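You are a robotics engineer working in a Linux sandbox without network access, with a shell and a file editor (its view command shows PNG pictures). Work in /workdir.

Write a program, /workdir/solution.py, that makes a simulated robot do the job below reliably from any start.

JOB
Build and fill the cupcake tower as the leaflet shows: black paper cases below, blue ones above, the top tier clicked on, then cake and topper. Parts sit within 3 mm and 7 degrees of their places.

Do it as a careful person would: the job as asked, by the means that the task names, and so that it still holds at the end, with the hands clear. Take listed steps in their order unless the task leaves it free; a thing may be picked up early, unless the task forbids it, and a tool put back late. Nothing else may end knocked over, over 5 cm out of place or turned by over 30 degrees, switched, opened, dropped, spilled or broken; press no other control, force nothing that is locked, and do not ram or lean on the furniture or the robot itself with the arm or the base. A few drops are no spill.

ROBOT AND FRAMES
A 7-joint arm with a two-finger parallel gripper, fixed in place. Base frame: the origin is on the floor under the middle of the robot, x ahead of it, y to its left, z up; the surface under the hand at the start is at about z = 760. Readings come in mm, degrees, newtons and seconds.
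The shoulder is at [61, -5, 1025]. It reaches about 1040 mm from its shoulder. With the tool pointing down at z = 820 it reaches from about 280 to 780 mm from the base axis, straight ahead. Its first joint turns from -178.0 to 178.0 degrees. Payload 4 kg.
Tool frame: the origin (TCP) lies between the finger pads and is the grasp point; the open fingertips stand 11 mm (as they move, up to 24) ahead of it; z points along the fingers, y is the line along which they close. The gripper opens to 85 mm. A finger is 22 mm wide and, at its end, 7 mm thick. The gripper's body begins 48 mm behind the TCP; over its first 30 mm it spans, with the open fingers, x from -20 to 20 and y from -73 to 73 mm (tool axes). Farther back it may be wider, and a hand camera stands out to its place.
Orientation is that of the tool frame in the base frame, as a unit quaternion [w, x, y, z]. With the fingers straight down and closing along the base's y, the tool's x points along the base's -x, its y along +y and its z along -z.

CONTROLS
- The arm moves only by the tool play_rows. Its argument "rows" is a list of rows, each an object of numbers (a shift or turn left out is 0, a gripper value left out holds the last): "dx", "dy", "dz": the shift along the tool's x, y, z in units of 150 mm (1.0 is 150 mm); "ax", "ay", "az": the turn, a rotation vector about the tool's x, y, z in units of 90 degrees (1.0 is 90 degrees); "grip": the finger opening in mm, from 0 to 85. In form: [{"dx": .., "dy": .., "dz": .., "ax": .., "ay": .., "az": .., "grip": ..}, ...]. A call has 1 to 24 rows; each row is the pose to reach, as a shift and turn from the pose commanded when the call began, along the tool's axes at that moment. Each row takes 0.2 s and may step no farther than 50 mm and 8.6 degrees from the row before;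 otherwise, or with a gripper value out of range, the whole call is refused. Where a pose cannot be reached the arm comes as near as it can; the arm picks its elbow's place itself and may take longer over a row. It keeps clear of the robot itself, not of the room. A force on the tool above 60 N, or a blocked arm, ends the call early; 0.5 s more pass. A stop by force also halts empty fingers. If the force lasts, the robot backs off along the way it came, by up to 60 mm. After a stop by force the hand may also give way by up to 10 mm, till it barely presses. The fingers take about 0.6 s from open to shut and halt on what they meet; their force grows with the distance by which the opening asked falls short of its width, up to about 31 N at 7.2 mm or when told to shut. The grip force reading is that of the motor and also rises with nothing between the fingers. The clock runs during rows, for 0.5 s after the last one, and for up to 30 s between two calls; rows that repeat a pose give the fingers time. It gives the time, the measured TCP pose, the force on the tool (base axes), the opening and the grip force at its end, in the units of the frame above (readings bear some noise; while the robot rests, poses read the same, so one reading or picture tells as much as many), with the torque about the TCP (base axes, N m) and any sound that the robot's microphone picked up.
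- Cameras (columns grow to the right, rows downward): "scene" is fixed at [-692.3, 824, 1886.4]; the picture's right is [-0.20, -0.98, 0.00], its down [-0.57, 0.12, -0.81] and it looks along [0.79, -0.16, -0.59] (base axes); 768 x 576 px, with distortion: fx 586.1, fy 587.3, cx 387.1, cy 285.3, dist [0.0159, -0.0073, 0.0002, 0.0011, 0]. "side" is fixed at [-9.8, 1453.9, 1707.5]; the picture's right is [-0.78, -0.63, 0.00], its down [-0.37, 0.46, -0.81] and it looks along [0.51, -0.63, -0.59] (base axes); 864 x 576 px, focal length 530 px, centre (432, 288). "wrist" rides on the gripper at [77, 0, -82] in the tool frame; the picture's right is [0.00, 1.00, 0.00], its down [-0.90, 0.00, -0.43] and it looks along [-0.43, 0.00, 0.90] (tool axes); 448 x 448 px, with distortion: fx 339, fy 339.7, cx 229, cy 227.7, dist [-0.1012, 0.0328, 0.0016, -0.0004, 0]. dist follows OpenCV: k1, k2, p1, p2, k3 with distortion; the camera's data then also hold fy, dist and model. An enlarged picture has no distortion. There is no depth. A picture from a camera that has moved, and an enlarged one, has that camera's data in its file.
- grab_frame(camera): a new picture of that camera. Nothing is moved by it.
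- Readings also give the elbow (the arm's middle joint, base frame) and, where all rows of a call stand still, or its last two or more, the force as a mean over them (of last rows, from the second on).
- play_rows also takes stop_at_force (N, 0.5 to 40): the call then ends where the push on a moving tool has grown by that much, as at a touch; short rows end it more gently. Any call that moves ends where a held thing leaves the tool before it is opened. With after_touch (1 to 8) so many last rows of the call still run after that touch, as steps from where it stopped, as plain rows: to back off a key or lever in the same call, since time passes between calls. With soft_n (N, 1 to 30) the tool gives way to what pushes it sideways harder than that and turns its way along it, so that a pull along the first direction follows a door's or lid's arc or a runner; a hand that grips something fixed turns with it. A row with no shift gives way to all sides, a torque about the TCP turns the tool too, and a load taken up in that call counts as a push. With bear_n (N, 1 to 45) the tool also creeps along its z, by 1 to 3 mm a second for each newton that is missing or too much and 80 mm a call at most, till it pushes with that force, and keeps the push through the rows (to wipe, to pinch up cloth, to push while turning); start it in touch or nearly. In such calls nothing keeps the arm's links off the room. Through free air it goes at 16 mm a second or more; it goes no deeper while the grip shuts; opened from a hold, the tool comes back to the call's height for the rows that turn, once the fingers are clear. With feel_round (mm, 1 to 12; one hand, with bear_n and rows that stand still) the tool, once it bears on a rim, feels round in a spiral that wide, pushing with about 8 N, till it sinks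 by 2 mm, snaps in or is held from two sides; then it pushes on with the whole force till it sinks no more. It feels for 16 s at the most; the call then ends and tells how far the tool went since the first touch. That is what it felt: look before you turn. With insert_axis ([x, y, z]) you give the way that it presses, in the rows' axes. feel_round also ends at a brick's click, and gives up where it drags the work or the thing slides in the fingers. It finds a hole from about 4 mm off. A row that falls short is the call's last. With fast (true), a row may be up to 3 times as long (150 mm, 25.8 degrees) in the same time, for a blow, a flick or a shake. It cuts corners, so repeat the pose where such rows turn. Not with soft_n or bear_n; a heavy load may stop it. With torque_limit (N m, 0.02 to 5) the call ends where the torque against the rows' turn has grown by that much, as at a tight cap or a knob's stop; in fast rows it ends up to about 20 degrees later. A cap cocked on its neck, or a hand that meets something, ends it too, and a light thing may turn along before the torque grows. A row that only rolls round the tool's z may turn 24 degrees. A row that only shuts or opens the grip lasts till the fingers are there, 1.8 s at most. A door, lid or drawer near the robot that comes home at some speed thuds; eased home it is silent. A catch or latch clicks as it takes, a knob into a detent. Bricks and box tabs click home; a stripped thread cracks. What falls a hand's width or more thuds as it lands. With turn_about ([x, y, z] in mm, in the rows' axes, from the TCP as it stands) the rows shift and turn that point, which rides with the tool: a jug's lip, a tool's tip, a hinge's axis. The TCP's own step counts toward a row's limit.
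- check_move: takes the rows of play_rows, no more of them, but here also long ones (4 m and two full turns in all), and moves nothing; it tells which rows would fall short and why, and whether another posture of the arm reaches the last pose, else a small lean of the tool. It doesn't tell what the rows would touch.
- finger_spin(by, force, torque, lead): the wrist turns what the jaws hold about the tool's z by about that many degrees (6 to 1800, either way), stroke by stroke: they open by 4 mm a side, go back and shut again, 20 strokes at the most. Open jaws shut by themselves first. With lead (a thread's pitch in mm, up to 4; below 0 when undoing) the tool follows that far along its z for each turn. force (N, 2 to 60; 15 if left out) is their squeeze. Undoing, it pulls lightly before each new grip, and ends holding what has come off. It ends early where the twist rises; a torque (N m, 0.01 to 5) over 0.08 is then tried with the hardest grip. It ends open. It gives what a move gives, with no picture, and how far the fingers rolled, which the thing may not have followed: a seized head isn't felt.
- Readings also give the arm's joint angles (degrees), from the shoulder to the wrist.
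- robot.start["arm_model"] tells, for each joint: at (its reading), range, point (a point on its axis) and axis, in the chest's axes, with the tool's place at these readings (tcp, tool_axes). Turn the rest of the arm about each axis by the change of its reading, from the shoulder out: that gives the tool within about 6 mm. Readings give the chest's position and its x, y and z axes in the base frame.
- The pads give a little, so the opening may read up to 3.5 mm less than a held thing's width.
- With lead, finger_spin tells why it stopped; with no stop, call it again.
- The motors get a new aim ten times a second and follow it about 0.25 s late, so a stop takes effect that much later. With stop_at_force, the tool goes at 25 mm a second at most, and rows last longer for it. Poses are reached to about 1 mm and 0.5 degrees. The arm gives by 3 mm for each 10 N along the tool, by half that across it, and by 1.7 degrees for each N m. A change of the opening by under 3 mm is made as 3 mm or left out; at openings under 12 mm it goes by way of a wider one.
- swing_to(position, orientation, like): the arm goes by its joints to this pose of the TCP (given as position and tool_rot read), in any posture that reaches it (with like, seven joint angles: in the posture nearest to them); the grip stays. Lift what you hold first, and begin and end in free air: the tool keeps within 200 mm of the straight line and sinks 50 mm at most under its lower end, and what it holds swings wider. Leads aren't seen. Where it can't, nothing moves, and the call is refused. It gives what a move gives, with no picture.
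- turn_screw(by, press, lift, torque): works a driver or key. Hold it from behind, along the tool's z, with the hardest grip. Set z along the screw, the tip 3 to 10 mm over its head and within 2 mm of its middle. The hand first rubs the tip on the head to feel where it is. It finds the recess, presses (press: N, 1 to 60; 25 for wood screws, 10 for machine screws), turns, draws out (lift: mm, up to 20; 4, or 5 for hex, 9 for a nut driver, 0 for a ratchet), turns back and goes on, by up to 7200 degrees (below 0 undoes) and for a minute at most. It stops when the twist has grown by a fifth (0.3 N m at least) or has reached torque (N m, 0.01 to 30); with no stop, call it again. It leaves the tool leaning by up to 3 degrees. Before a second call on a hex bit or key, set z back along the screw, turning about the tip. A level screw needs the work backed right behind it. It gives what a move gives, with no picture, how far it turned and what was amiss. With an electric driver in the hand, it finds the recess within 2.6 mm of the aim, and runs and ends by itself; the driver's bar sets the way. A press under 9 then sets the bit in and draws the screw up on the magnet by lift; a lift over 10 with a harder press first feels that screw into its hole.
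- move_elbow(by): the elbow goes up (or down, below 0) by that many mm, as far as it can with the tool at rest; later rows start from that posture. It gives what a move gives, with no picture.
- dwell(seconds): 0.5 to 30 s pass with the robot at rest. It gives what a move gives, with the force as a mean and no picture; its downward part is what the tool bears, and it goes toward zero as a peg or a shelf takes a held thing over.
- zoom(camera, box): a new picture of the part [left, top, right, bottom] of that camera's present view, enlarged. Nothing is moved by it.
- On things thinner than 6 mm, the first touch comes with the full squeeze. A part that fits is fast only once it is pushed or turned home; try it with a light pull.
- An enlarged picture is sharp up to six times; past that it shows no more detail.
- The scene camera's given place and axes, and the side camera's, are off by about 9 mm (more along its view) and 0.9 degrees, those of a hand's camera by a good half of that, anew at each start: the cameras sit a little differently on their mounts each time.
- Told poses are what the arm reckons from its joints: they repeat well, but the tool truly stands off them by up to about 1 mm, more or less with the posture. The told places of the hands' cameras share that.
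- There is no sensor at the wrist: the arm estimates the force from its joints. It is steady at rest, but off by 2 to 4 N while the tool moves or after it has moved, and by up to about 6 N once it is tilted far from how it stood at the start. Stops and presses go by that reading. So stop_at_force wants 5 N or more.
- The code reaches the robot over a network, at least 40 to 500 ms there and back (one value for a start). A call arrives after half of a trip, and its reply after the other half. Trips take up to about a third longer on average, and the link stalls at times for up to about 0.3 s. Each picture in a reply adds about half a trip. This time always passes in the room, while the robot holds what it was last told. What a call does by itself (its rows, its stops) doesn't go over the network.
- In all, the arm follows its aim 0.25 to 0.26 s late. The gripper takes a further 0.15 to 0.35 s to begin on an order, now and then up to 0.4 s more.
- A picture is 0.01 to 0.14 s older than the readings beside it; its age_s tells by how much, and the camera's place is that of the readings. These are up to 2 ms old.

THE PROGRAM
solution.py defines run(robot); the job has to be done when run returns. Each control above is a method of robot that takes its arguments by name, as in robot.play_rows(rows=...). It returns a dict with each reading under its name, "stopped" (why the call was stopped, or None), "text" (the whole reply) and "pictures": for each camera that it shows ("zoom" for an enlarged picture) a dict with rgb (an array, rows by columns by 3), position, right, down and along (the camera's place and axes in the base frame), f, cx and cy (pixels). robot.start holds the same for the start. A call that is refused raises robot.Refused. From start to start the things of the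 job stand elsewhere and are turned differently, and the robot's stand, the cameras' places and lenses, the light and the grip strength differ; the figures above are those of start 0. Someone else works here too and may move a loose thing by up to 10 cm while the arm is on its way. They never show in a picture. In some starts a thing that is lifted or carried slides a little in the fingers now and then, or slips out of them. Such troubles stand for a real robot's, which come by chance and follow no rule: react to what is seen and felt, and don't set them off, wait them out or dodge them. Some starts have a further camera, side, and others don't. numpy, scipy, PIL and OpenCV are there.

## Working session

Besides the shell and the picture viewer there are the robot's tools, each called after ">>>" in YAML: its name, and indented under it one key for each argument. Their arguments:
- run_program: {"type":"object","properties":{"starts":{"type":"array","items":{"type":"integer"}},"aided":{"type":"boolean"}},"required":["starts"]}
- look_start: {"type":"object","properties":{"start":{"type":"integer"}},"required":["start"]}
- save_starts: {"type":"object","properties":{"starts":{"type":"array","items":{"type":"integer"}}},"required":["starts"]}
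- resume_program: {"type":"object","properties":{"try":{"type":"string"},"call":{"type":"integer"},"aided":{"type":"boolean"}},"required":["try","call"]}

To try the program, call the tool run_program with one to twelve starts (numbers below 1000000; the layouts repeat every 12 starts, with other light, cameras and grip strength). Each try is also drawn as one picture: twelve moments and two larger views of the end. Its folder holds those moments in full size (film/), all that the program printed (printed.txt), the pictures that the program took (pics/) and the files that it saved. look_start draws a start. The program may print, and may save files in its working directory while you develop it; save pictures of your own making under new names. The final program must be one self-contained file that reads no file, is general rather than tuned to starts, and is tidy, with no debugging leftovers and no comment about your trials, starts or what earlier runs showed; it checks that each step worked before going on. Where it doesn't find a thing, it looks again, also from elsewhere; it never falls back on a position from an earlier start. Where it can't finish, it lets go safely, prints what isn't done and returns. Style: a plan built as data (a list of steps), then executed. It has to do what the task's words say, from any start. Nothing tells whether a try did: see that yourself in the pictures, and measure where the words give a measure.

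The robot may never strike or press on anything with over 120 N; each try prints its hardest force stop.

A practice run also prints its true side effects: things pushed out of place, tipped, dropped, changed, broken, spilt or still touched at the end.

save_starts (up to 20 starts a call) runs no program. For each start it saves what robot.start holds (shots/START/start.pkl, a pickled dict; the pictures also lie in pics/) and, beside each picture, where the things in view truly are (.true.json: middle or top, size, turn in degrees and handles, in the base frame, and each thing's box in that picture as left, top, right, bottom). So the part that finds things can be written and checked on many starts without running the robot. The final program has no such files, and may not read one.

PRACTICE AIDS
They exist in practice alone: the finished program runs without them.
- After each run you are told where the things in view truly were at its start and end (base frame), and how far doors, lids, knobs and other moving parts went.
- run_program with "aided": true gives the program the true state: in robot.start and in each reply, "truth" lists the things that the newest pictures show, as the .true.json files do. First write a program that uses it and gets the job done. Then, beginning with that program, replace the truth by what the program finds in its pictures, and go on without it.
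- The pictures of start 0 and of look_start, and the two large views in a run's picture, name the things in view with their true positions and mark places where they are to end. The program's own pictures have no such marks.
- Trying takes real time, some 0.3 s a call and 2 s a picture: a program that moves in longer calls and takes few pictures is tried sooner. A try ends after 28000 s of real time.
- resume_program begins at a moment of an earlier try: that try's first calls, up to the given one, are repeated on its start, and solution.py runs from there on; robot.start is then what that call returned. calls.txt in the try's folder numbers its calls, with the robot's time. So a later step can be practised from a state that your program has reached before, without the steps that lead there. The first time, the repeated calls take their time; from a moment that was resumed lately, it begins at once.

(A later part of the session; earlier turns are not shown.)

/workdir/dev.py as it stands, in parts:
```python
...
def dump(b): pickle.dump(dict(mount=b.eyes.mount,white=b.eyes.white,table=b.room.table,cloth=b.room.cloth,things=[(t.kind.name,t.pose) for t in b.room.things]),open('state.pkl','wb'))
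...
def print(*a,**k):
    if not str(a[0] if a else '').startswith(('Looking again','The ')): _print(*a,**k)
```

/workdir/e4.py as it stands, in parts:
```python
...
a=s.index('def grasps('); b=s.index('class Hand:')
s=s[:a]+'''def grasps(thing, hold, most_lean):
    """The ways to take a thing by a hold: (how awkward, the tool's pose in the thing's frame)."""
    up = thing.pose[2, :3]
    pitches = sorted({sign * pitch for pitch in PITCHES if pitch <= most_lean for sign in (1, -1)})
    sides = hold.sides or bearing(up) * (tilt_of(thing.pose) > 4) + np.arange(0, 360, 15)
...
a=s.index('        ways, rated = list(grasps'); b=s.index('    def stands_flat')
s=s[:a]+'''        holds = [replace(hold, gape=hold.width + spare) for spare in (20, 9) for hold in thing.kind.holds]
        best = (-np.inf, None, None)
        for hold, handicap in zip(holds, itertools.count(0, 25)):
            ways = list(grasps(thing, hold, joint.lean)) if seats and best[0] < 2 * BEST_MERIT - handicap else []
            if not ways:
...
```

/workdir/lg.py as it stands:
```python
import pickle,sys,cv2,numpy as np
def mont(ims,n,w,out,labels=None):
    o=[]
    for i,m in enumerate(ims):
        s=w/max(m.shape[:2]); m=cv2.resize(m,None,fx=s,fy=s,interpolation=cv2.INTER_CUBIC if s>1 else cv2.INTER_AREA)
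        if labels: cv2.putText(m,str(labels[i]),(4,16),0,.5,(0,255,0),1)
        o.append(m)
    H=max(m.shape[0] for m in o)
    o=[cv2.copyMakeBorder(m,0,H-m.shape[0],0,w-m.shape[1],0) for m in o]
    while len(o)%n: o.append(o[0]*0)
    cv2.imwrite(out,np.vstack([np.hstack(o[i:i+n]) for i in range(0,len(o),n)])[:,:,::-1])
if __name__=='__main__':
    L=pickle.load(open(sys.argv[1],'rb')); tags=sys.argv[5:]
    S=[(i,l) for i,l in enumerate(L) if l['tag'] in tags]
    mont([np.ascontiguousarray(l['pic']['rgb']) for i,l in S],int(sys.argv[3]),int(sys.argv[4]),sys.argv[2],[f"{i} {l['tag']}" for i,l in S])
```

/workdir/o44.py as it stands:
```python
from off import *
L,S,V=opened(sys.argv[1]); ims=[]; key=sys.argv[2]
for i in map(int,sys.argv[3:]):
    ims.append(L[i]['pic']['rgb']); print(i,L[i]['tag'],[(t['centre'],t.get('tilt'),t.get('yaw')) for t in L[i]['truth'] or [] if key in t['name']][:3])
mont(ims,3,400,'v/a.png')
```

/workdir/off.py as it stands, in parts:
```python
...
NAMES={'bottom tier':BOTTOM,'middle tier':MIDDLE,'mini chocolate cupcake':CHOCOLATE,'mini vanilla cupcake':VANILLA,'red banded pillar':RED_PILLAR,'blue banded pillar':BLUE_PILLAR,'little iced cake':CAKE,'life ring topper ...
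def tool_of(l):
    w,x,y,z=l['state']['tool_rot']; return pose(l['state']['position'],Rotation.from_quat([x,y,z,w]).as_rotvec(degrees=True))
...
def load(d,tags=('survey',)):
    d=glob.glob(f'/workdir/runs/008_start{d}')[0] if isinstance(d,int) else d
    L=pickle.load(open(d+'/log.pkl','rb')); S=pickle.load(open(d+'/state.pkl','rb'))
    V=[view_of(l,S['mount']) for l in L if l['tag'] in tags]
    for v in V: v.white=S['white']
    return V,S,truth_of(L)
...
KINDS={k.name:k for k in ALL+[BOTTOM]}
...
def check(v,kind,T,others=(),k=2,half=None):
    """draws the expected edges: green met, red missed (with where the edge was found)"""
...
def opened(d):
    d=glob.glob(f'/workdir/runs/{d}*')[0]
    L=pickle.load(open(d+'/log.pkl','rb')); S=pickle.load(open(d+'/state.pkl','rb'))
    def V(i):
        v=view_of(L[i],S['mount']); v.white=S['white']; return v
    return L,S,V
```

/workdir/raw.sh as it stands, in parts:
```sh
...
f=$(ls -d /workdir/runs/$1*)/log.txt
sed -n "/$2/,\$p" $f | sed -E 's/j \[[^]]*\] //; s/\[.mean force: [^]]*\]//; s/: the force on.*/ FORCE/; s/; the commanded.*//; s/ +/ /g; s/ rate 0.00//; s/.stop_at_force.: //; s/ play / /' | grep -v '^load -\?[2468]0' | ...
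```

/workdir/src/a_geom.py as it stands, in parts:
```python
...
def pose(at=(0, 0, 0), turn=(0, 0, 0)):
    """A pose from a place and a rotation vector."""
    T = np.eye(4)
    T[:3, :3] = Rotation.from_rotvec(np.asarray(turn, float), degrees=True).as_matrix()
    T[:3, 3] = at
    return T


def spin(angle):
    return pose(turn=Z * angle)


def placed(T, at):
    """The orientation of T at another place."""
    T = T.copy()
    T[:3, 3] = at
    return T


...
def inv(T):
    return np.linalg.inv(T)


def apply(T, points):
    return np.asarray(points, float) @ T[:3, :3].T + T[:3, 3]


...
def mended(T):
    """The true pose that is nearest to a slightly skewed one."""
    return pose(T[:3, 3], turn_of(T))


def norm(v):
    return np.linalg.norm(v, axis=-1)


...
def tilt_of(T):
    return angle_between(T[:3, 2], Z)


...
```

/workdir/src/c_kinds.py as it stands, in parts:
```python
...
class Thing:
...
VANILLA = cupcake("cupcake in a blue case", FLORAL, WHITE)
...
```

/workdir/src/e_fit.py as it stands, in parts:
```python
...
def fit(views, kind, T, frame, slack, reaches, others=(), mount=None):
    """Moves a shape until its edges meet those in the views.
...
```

```bash
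cd /workdir && sed -n '/=== step 9 /,/=== step 12 /p' runs/056_start424/log.txt | grep -v -E 'pic [0-9]+ (survey|recover)' | sed -E 's/j \[[^]]*\] //; s/\[.mean force: [^]]*\]//; s/: the force on.*/ FORCE/; s/; the commanded.*//; s/ +/ /g; s/ rate 0.00//; s/.stop_at_force.: //; s/ play / /' | grep -v 'move 0' | cut -c1-125 | grep -v -E '^ #[0-9]+ [0-9]+ [0-9.]+ \[' | awk '/^load/{n++; if(n>2) next} !/^load/{n=0} {print}' | tail -75; python3 o44.py 056_start424 vanilla 80 81 82 83 88 89 90 91 | cut -c1-10 | head -0
```

```text
 #257 4 g=85.0 567.3 [502.1, 325.3, 1118.4] F [-2.2, 1.3, 1.8] o 85.2 0.2 ']
measure middle tier [463.1 447.8 857.8] y43.2 t0.2 d [ 0.2 -0.1 0.3] [-0. 0.2 -0. ] met 0.85 rate 0.91
measure a blue case [463.9 499.1 862.7] y123.5 t3.3 d [-0.8 -0.8 -0.1] [ -1.2 4.8 170. ] met 0.21 rate 0.21
measure a blue case [464. 498.2 861.9] y169.1 t7.5 d [-0.7 -1.7 -0.9] [ -4.8 -8.7 -144.1] met 0.25 rate 0.22
survey 7 7 0
merits [39.7 -inf 40.1 44. ]
 #283 4 g=65.0 626.4 [68.2, 643.5, 1067.5] F [-0.6, 1.0, 0.6] o 65.2 0.0 ']
 #285 pic 79 hover [147, 130, 319, 302]
measure a blue case [244.9 496.8 768.9] y-8.9 t0.4 d [0.1 0.1 0.3] [-0.3 0.3 -2.7] met 1.00 rate 0.85
 #287 5 {7} 634.1 [244.8, 496.7, 804.7] F [-0.9, 1.3, 1.4] o 65.2 0.0 
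 #288 20 g=40.7 639.3 [244.5, 497.1, 804.9] F [-0.9, 1.5, 1.7] o 40.4 1.3 ']
 #293 pic 80 load [85, 150, 383, 448]
load a blue case [ 0.1 -0.2 36.4] y164.3 t178.7 d [ 0.7 -0.2 0.4] [-0.5 1.3 -0.4] met 0.64
slide 1.5 0.82
load a blue case [-0. -0.2 36.7] y164.3 t178.7 d [ 0.7 -0.2 0.7] [-0.4 1.3 -0.4] met 0.65
load a blue case [-3.8 2. 35.9] y163.7 t174.2 d [-3.1 2.1 -0.1] [-3.7 -4.5 -1.1] met 0.83
 #294 pic 81 base [0, 0, 448, 448]
measure middle tier [462.8 447.9 857.4] y43.1 t0.1 d [-0.3 0.1 -0.4] [ 0.1 -0. -0. ] met 0.87
 #295 2 {8} 652.6 [464.6, 501.8, 907.5] F [-0.1, 1.3, 1.3] o 40.4 1.5 
 #296 1 {6} 653.8 [464.3, 501.0, 897.5] F [-0.8, 1.7, 2.8] o 40.4 2.0 
short -1.0288813824990939
 #297 4 g=57.0 655.8 [464.4, 500.9, 897.7] F [-0.9, 0.8, 2.1] o 57.2 0.1 ']
 #299 pic 82 after [149, 133, 319, 303]
 #301 4 g=85.0 664.3 [370.2, 490.2, 1033.6] F [0.9, 0.0, 1.0] o 85.2 0.1 ']
 #302 pic 83 after [175, 161, 289, 275]
measure a blue case [462.5 500.1 865.3] y-49.0 t5.4 d [-2. 0.1 2.9] [ 3.8 3.8 -2.4] met 0.89 rate 0.90
judge [-0.7 -1.2 2.8] turn 5.9
merits [43.2]
 #304 pic 84 after [175, 163, 289, 277]
 #306 pic 85 after [221, 123, 343, 245]
measure a blue case [460.5 502. 865.3] y-46.8 t9.2 d [-2. 1.9 0. ] [3.2 2.3 2.1] met 0.90 rate 0.93
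 #307 4 g=65.0 674.9 [421.6, 509.0, 1055.8] F [0.4, 0.1, 0.1] o 65.2 0.1 ']
 #309 pic 86 hover [149, 129, 319, 299]
measure a blue case [459.6 501.8 865.4] y-46.9 t9.2 d [-0.9 -0.3 0.1] [-0.7 0.6 0.1] met 0.99 rate 0.82
 #311 5 {7} 681.5 [464.3, 497.4, 900.2] F [-0.1, 0.5, 2.6] o 65.2 0.1 
 #312 20 g=40.7 686.7 [463.8, 497.8, 900.6] F [-1.3, 1.8, 2.4] o 40.4 2.0 ']
 #315 pic 87 load [84, 148, 384, 448]
load a blue case [ 1.2 -0.1 37. ] y148.2 t178.6 d [ 0.9 -0.1 1.4] [-0.2 1.1 -0.9] met 0.56
slide 2.5 0.79
load a blue case [ 1.3 -0.1 37.5] y148.2 t178.1 d [ 1. -0. 1.9] [-0.3 1.7 -0.8] met 0.58
load a blue case [-1.2 2. 34.5] y146.4 t174.7 d [-1.5 2. -1.1] [-3.8 -4. -2.7] met 0.85
 #317 pic 88 load [82, 144, 386, 448]
load a blue case [-2.8 1.9 32.8] y146.7 t173.1 d [-1.6 -0.1 -1.8] [ 0.3 -2.2 0.4] met 0.80
 #318 pic 89 base [0, 0, 448, 448]
measure middle tier [462.6 447.8 857.3] y43.1 t0.2 d [-0.2 -0.1 -0.1] [-0. 0. -0.] met 0.83 rate 0.57
 #319 2 {8} 696.3 [464.6, 498.7, 904.3] F [-0.8, 1.1, 0.9] o 40.4 1.0 
 #320 1 {6} 697.6 [464.2, 499.8, 895.1] F [-0.3, 0.5, 3.0] o 40.4 1.8 stopped in row 1: the held thing left the tool
short -0.17098270026872342
 #321 4 g=57.0 699.6 [464.2, 499.5, 894.9] F [0.1, -0.1, 1.9] o 57.2 0.1 ']
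 #323 pic 90 after [147, 129, 321, 303]
 #325 4 g=85.0 708.7 [370.1, 489.9, 1033.5] F [-0.4, -0.3, 2.4] o 85.2 0.1 ']
 #326 pic 91 after [174, 161, 288, 275]
measure a blue case [463.6 501.3 865.2] y-48.9 t5.3 d [-0.7 1.5 2.9] [ 3.7 3.8 -2.4] met 0.85 rate 0.90
judge [0.6 0.1 2.8] turn 5.8
=== step 11 cupcake in a blue case call 326
merits [31.7 -inf 39.1]
 #327 4 g=65.0 712.8 [370.1, 489.9, 1033.5] F [-0.4, -0.3, 2.5] o 65.2 0.0 ']
 #329 pic 92 hover [148, 128, 320, 300]
measure a blue case [135.6 722.7 768.6] y-32.1 t0.3 d [ 0.5 0.8 -0. ] [0.3 0.1 1.1] met 0.98 rate 0.93
 #331 5 {7} 720.9 [135.1, 721.1, 803.5] F [-3.1, 0.3, 3.6] o 65.2 0.1 
 #332 20 g=40.7 726.3 [134.9, 721.3, 804.2] F [-3.2, 0.2, 4.2] o 40.4 1.5 ']
 #337 pic 93 load [84, 148, 384, 448]
load a blue case [ 5. -0.6 33.8] y-119.8 t169.8 d [-0.1 -0.6 -1.4] [-0.1 0.1 -0.3] met 0.85
 #338 pic 94 base [0, 0, 448, 448]
measure middle tier [462.7 448.4 857.7] y43.3 t0.2 d [0.1 0.6 0.3] [-0.1 0. 0.2] met 0.94 rate 0.80
 #339 2 {8} 740.4 [409.2, 450.2, 905.5] F [0.6, 0.2, 0.3] o 40.4 1.4 
 #340 1 {6} 741.6 [408.8, 450.2, 895.8] F [0.0, 0.8, 3.1] o 40.4 1.8 
short -1.0341746864763763
 #341 4 g=57.0 743.8 [408.9, 450.1, 895.8] F [0.5, 0.6, 2.1] o 57.2 0.1 ']
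 #343 pic 95 after [147, 130, 319, 302]
 #345 4 g=85.0 752.6 [394.4, 502.6, 1053.5] F [0.2, 2.3, 1.1] o 85.2 0.1 ']
 #346 pic 96 after [176, 163, 290, 277]
measure a blue case [413.2 448.3 862.9] y-47.6 t2.3 d [ 2.6 -1.7 0.3] [-1.6 -1.7 -1.1] met 0.98 rate 0.89
judge [ 2. -1.1 0.3] turn 2.6
=== step 12 cupcake in a blue case call 346
```

View /workdir/v/a.png

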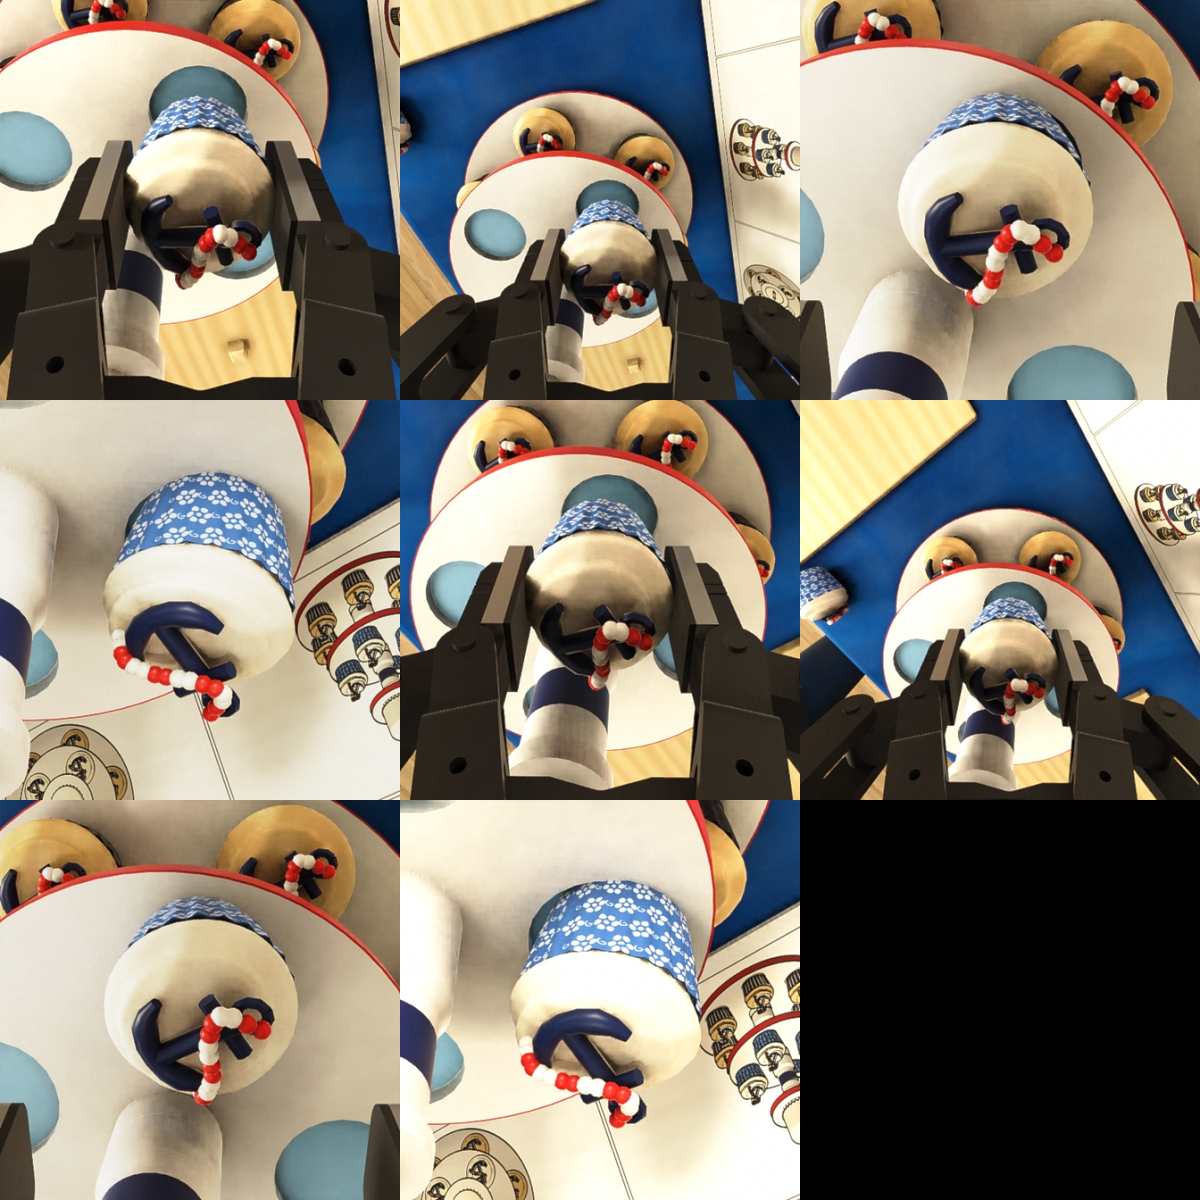

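```bash
cd /workdir && export OMP_NUM_THREADS=1 && cat src/e_fit.py; cat > o79.py <<'EOF'
from off import *
L,S,V=opened(sys.argv[1]); ims=[]
N=pickle.load(open(glob.glob(f'runs/{sys.argv[1]}*')[0]+'/snaps.pkl','rb'))[int(sys.argv[2])]
seated=[Thing(KINDS[n],T,True) for n,T,s in N['things'] if s]
for i in map(int,sys.argv[3:]):
    l=L[i]; v=V(i); v.blur=2.3*448/(VANILLA.size+18); A=tool_of(l)
    t=min(l['truth'],key=lambda t:norm(np.array(t['centre'])-A[:3,3])); k=NAMES[t['name']]
    T=pose(np.array(t['centre'])-Z*24)@spin(t['yaw']); sq=A@np.diag([1,min((l['state']['opening']+1)/45,1),1,1])@inv(A)
    pads=placed(A,apply(T,Z*30))
    for slack,reach in (([.8,.4,2.5,.7,2.5,1.5],(4,2,1,1)),([4,.5,8,5,10,4],(13,8,4,2,1))):
        T2,met,_=fit([v],k,sq@T,pads,slack,reach,seated); print(i,t['tilt'],'met %.2f tilt %.1f'%(met,tilt_of(mended(inv(sq)@T2))))
        ims.append(check(v,k,T2,seated,2))
mont(ims,2,560,'v/a.png')
EOF
python3 o79.py 056_start424 10 80 87
```

```text
def match_edges(view, kind, T, others, reach):
    """Points of the shape, the pixels at which they are found, the normals, pixels per mm, and which were found."""
    spacing = np.clip(reach * .6, 2.5 * norm(T[:3, 3] - view.eye) / view.f, kind.size / 8)
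    points, pixels, normals, steps, scale = outline(view, kind.lathes, T, others, spacing)
    offset, strength = find_edges(view, pixels, normals, steps, scale, reach) if len(points) else (scale, scale)
    return points, pixels + offset[:, None] * normals, normals, scale, strength > 16


def match_beads(view, kind, T):
    """The same for the beads; each counts as several edge points along both axes of the picture."""
    eye = apply(inv(T), view.eye)
    whole = view.shows(view.project(apply(T, around(kind.beads[:, None], 3, 3)))).all(axis=1)
    beads = kind.beads[whole & (unit(eye - kind.beads)[:, 2] > .55)]
    pixels, scale = view.project(apply(T, beads)), view.f / norm(eye - beads)
    disc = around(np.zeros(3), 3.9, .3)[:, :2] * scale[:, None, None]
    for _ in range(5):
        red = view.likeness[(*view.index(pixels[:, None] + disc), RED)] / 255
        pixels = pixels + np.sum(disc * red[..., None], axis=1) / (red.sum(axis=1)[:, None] + 1)
    rows = np.repeat(np.arange(len(beads)), 8)
    return beads[rows], pixels[rows], np.eye(2)[np.arange(len(rows)) % 2], scale[rows], red.mean(axis=1)[rows] > .1


def bead_turn(views, kind, T, reach):
    """The turn about its axis with which a shape's beads show best, the shape being up to so far from T."""
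    yaws, shifts = np.arange(0, 360, 5), around(np.zeros(3), min(reach, 6), 1.2)
    points = np.array([apply(T @ spin(yaw), kind.beads + shifts[:, None]) for yaw in yaws])
    scores = np.max(share(views, points, RED).mean(axis=2) - .02 * norm(shifts), axis=1)
    scores = gaussian_filter1d(scores, 1, mode="wrap")
    return yaws[scores.argmax()] * (scores.max() > scores[0] + .1)


def nudged(T, frame, change):
    """T shifted and turned by six numbers along the axes, and about the origin, of a frame."""
    return frame @ pose(change[:3], change[3:6]) @ inv(frame) @ T


def fit(views, kind, T, frame, slack, reaches, others=(), mount=None):
    """Moves a shape until its edges meet those in the views.

    slack: how far each of the six numbers of the change is expected to go. With a mount, the camera's place
    on the hand is fitted too. Gives the pose, the share of the expected edges that were met (not a number
    if the shape is hidden), and the mount.
    """
    slack = np.r_[slack, [8, 8, 12, 1, 1, 1] if mount is not None else []]
    free, change, met = slack > 0, np.zeros(len(slack)), 0.0

    def spread(values):
        full = np.zeros(len(slack))
        full[free] = values * slack[free]
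        return full

    def camera(view, change):
        return view.camera if mount is None else view.told @ mount @ pose(change[6:9], change[9:])

    for reach in reaches:
        matches = []
        if kind.beads is not None and 1 < reach < 6:
            T = T @ spin(bead_turn(views, kind, nudged(T, frame, change), reach))
        for view in views:
            view.camera = camera(view, change)
            matches.append((view, *match_edges(view, kind, nudged(T, frame, change), others, reach)))
            if kind.beads is not None and reach < 6:
                matches.append((view, *match_beads(view, kind, nudged(T, frame, change))))
        seen = np.concatenate([[], *(m[-1] for m in matches)]) > 0
        if seen.sum() < 6:
            met = 0.0 if len(seen) > 12 else np.nan
            continue

        def misses(values):
            change = spread(values)
            S = nudged(T, frame, change)
            return np.concatenate([np.sum((view.project(apply(S, points), camera(view, change)) - found) * normals, 1) / scale
                                   for view, points, found, normals, scale, _ in matches])

        values, noise = change[free] / slack[free], max(reach / 4, .2)
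        for _ in range(5):
            miss = misses(values)
            J = np.stack([(misses(values + 1e-3 * e) - miss) * 1e3 for e in np.eye(len(values))], 1)
            weight = seen / (1 + (miss / noise) ** 2) / (3 * noise) ** 2
            values = values - np.linalg.solve(J.T * weight @ J + np.eye(len(values)), J.T * weight @ miss + values)
        change = spread(values)
        tolerance = np.concatenate([.45 + .6 / m[4] for m in matches])
        met = np.mean(seen & (np.abs(misses(values)) < tolerance))
    if mount is not None:
        for view in views:
            view.camera = camera(view, change)
        mount = mount @ pose(change[6:9], change[9:])
    return nudged(T, frame, change), met, mount


80 1 met 0.52 tilt 0.1
80 1 met 0.79 tilt 5.8
87 1 met 0.61 tilt 1.2
87 1 met 0.82 tilt 5.4
```

View /workdir/v/a.png

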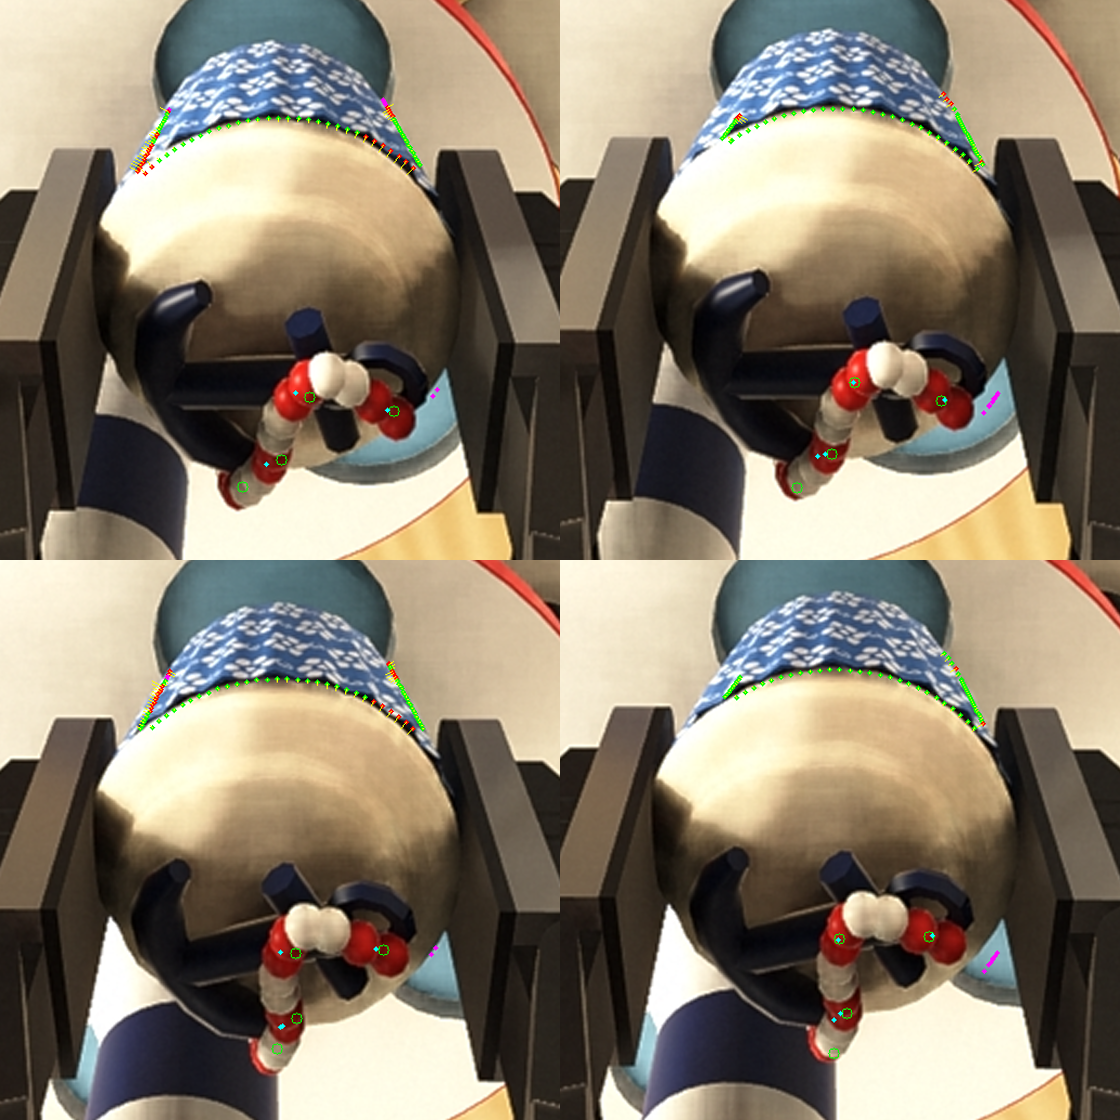

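```bash
cd /workdir && export OMP_NUM_THREADS=1 && cat > o80.py <<'EOF'
# collects in-hand pictures of upright cupcakes over the tower, and the pictures after each cupcake's placing
from off import *
import re
loads,afters=[],[]
for d in sorted(glob.glob('runs/0*_start*')):
    if int(d[5:8]) not in (39,44,45,46,56,57,58,59,60) or not os.path.exists(d+'/state.pkl'): continue
    L=pickle.load(open(d+'/log.pkl','rb')); S=pickle.load(open(d+'/state.pkl','rb')); N=pickle.load(open(d+'/snaps.pkl','rb')); step=0; pics=[]; m=None
    S={k:S[k] for k in ('mount','white')}
    for line in open(d+'/log.txt'):
        if line.startswith('=== step'): step=int(line.split()[2])
        if step not in (2,3,4,5,6,7,10,11,12,13): continue
        seated=[(n,T) for n,T,s in N[step]['things'] if s]
        g=re.match(r'  #\d+ pic (\d+) (\w+)',line)
        if g:
            i=int(g[1]); pics.append(i)
            if g[2]=='base' and L[i-1]['tag']=='load': loads.append((d[5:],i-1,S,seated,L[i-1]))
        if line.startswith('measure') and 'case' in line: m=line
        if line.startswith('judge') and L[pics[-2]]['tag']=='after':
            v=[float(x) for x in re.findall(r'-?\d+\.\d*',line)]; w=[float(x) for x in re.findall(r'-?\d+\.\d*',m)]
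            t=min(L[pics[-1]]['truth'],key=lambda t:norm(np.array(t['centre'])-w[:3]-Z*24))
            afters.append((d[5:],pics[-2:],S,seated,[L[i] for i in pics[-2:]],v,w,t))
pickle.dump(loads,open('loads.pkl','wb')); pickle.dump(afters,open('afters.pkl','wb')); print(len(loads),len(afters))
A=np.array([[a[7]['tilt'],a[5][2],a[5][3],a[6][4],np.hypot(*a[5][:2])] for a in afters]); ok=A[:,0]<1.5
print('seated: z,turn,tilt,shift pct 1,50,95,99,100'); print(np.percentile(A[ok,1:],[1,50,95,99,100],axis=0).round(1).T)
for a in afters:
    if a[7]['tilt']>=1.5: print(a[0],a[1],'true',a[7]['tilt'],a[7]['centre'][2],'judge',a[5],'tilt',a[6][4])
EOF
python3 o80.py
```

```text
504 504
seated: z,turn,tilt,shift pct 1,50,95,99,100
[[-1.   0.4  1.2  1.7  2.4]
 [ 0.4  1.6  2.8  4.  35.9]
 [ 0.2  1.3  2.5  2.9  3.9]
 [ 0.1  0.8  1.5  2.   2.3]]
039_start1003 [100, 101] true 9 889.0 judge [-0.5, -0.8, 2.3, 8.1] tilt 8.0
044_start73 [131, 132] true 8 889.0 judge [-0.7, -1.4, 2.4, 5.6] tilt 5.2
046_start307 [84, 85] true 9 889.0 judge [-0.5, -1.0, 3.6, 8.1] tilt 8.0
056_start300 [70, 71] true 9 889.0 judge [1.0, -0.4, 4.5, 6.9] tilt 6.9
056_start424 [82, 83] true 9 889.0 judge [-0.7, -1.2, 2.8, 5.9] tilt 5.4
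056_start424 [90, 91] true 9 889.0 judge [0.6, 0.1, 2.8, 5.8] tilt 5.3
```

```bash
cd /workdir && wc -l src/* && head -c 3000 runs/056_start519/log.txt
```

```text
  110 src/a_geom.py
   76 src/b_shape.py
  132 src/c_kinds.py
  189 src/d_view.py
   90 src/e_fit.py
  155 src/f_find.py
  234 src/g_arm.py
  198 src/h_eyes.py
  578 src/i_build.py
 1762 total
=== step 0 bottom tier call 0
  #1 pic 0 cal [0, 0, 768, 576]
  #2 play 10   1.8 [2.9, 376.3, 1058.6] j [97, 10, -2, 93, 0, 77, 81] F [3.4, 1.1, -0.6] o 85.2 0.0 stopped in row 1: the arm was blocked (arm near the robot's body); the commanded pose is now the measured one ["out of reach, approached as far as the arm can: row 1 (row 1: the arm would meet the robot's body; short by 17.0 mm and 1.0 degrees)", 'stops so far: 1', "stopped in row 1: the arm was blocked (arm near the robot's body); the commanded pose is now the measured one"]
TROUBLE the arm was stopped on its way: stopped in row 1: the arm was blocked (arm near the robot's body); the commanded pose is now the measured one
  #3 pic 1 cal [0, 0, 768, 576]
  #4 play 9   3.5 [3.0, 376.4, 1058.7] j [97, 10, -2, 93, 0, 77, 81] F [3.4, 1.1, -0.7] o 85.2 0.1 stopped in row 1: the arm was blocked (arm near the robot's body); the commanded pose is now the measured one ["out of reach, approached as far as the arm can: row 1 (row 1: the arm would meet the robot's body; short by 20.0 mm and 1.0 degrees)", 'stops so far: 2', "stopped in row 1: the arm was blocked (arm near the robot's body); the commanded pose is now the measured one"]
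TROUBLE the arm was stopped on its way: stopped in row 1: the arm was blocked (arm near the robot's body); the commanded pose is now the measured one
  #5 pic 2 cal [0, 0, 768, 576]
  #6 play 9   5.2 [2.9, 376.4, 1058.7] j [97, 10, -2, 93, 0, 77, 81] F [3.5, 1.2, -0.6] o 85.2 0.1 stopped in row 1: the arm was blocked (arm near the robot's body); the commanded pose is now the measured one ["out of reach, approached as far as the arm can: row 1 (row 1: the arm would meet the robot's body; short by 20.0 mm and 1.0 degrees)", 'stops so far: 3', "stopped in row 1: the arm was blocked (arm near the robot's body); the commanded pose is now the measured one"]
TROUBLE the arm was stopped on its way: stopped in row 1: the arm was blocked (arm near the robot's body); the commanded pose is now the measured one
  #7 pic 3 cal [0, 0, 768, 576]
  #8 play 9   6.9 [3.0, 376.4, 1058.7] j [97, 10, -2, 93, 0, 77, 81] F [3.6, 1.0, -0.8] o 85.2 0.1 stopped in row 1: the arm was blocked (arm near the robot's body); the commanded pose is now the measured one ["out of reach, approached as far as the arm can: row 1 (row 1: the arm would meet the robot's body; short by 20.0 mm and 1.0 degrees)", 'stops so far: 4', "stopped in row 1: the arm was blocked (arm near the robot's body); the commanded pose is now the measured one"]
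TROUBLE the arm was stopped on its way: stopped in row 1: the arm was blocked (arm near the robot's body); the commanded pose is now the measured one
FAILED the arm was stopped on its way: stopped in row 1: the arm was blocked (arm near the robot's body); the commanded pose is now the measured one
```

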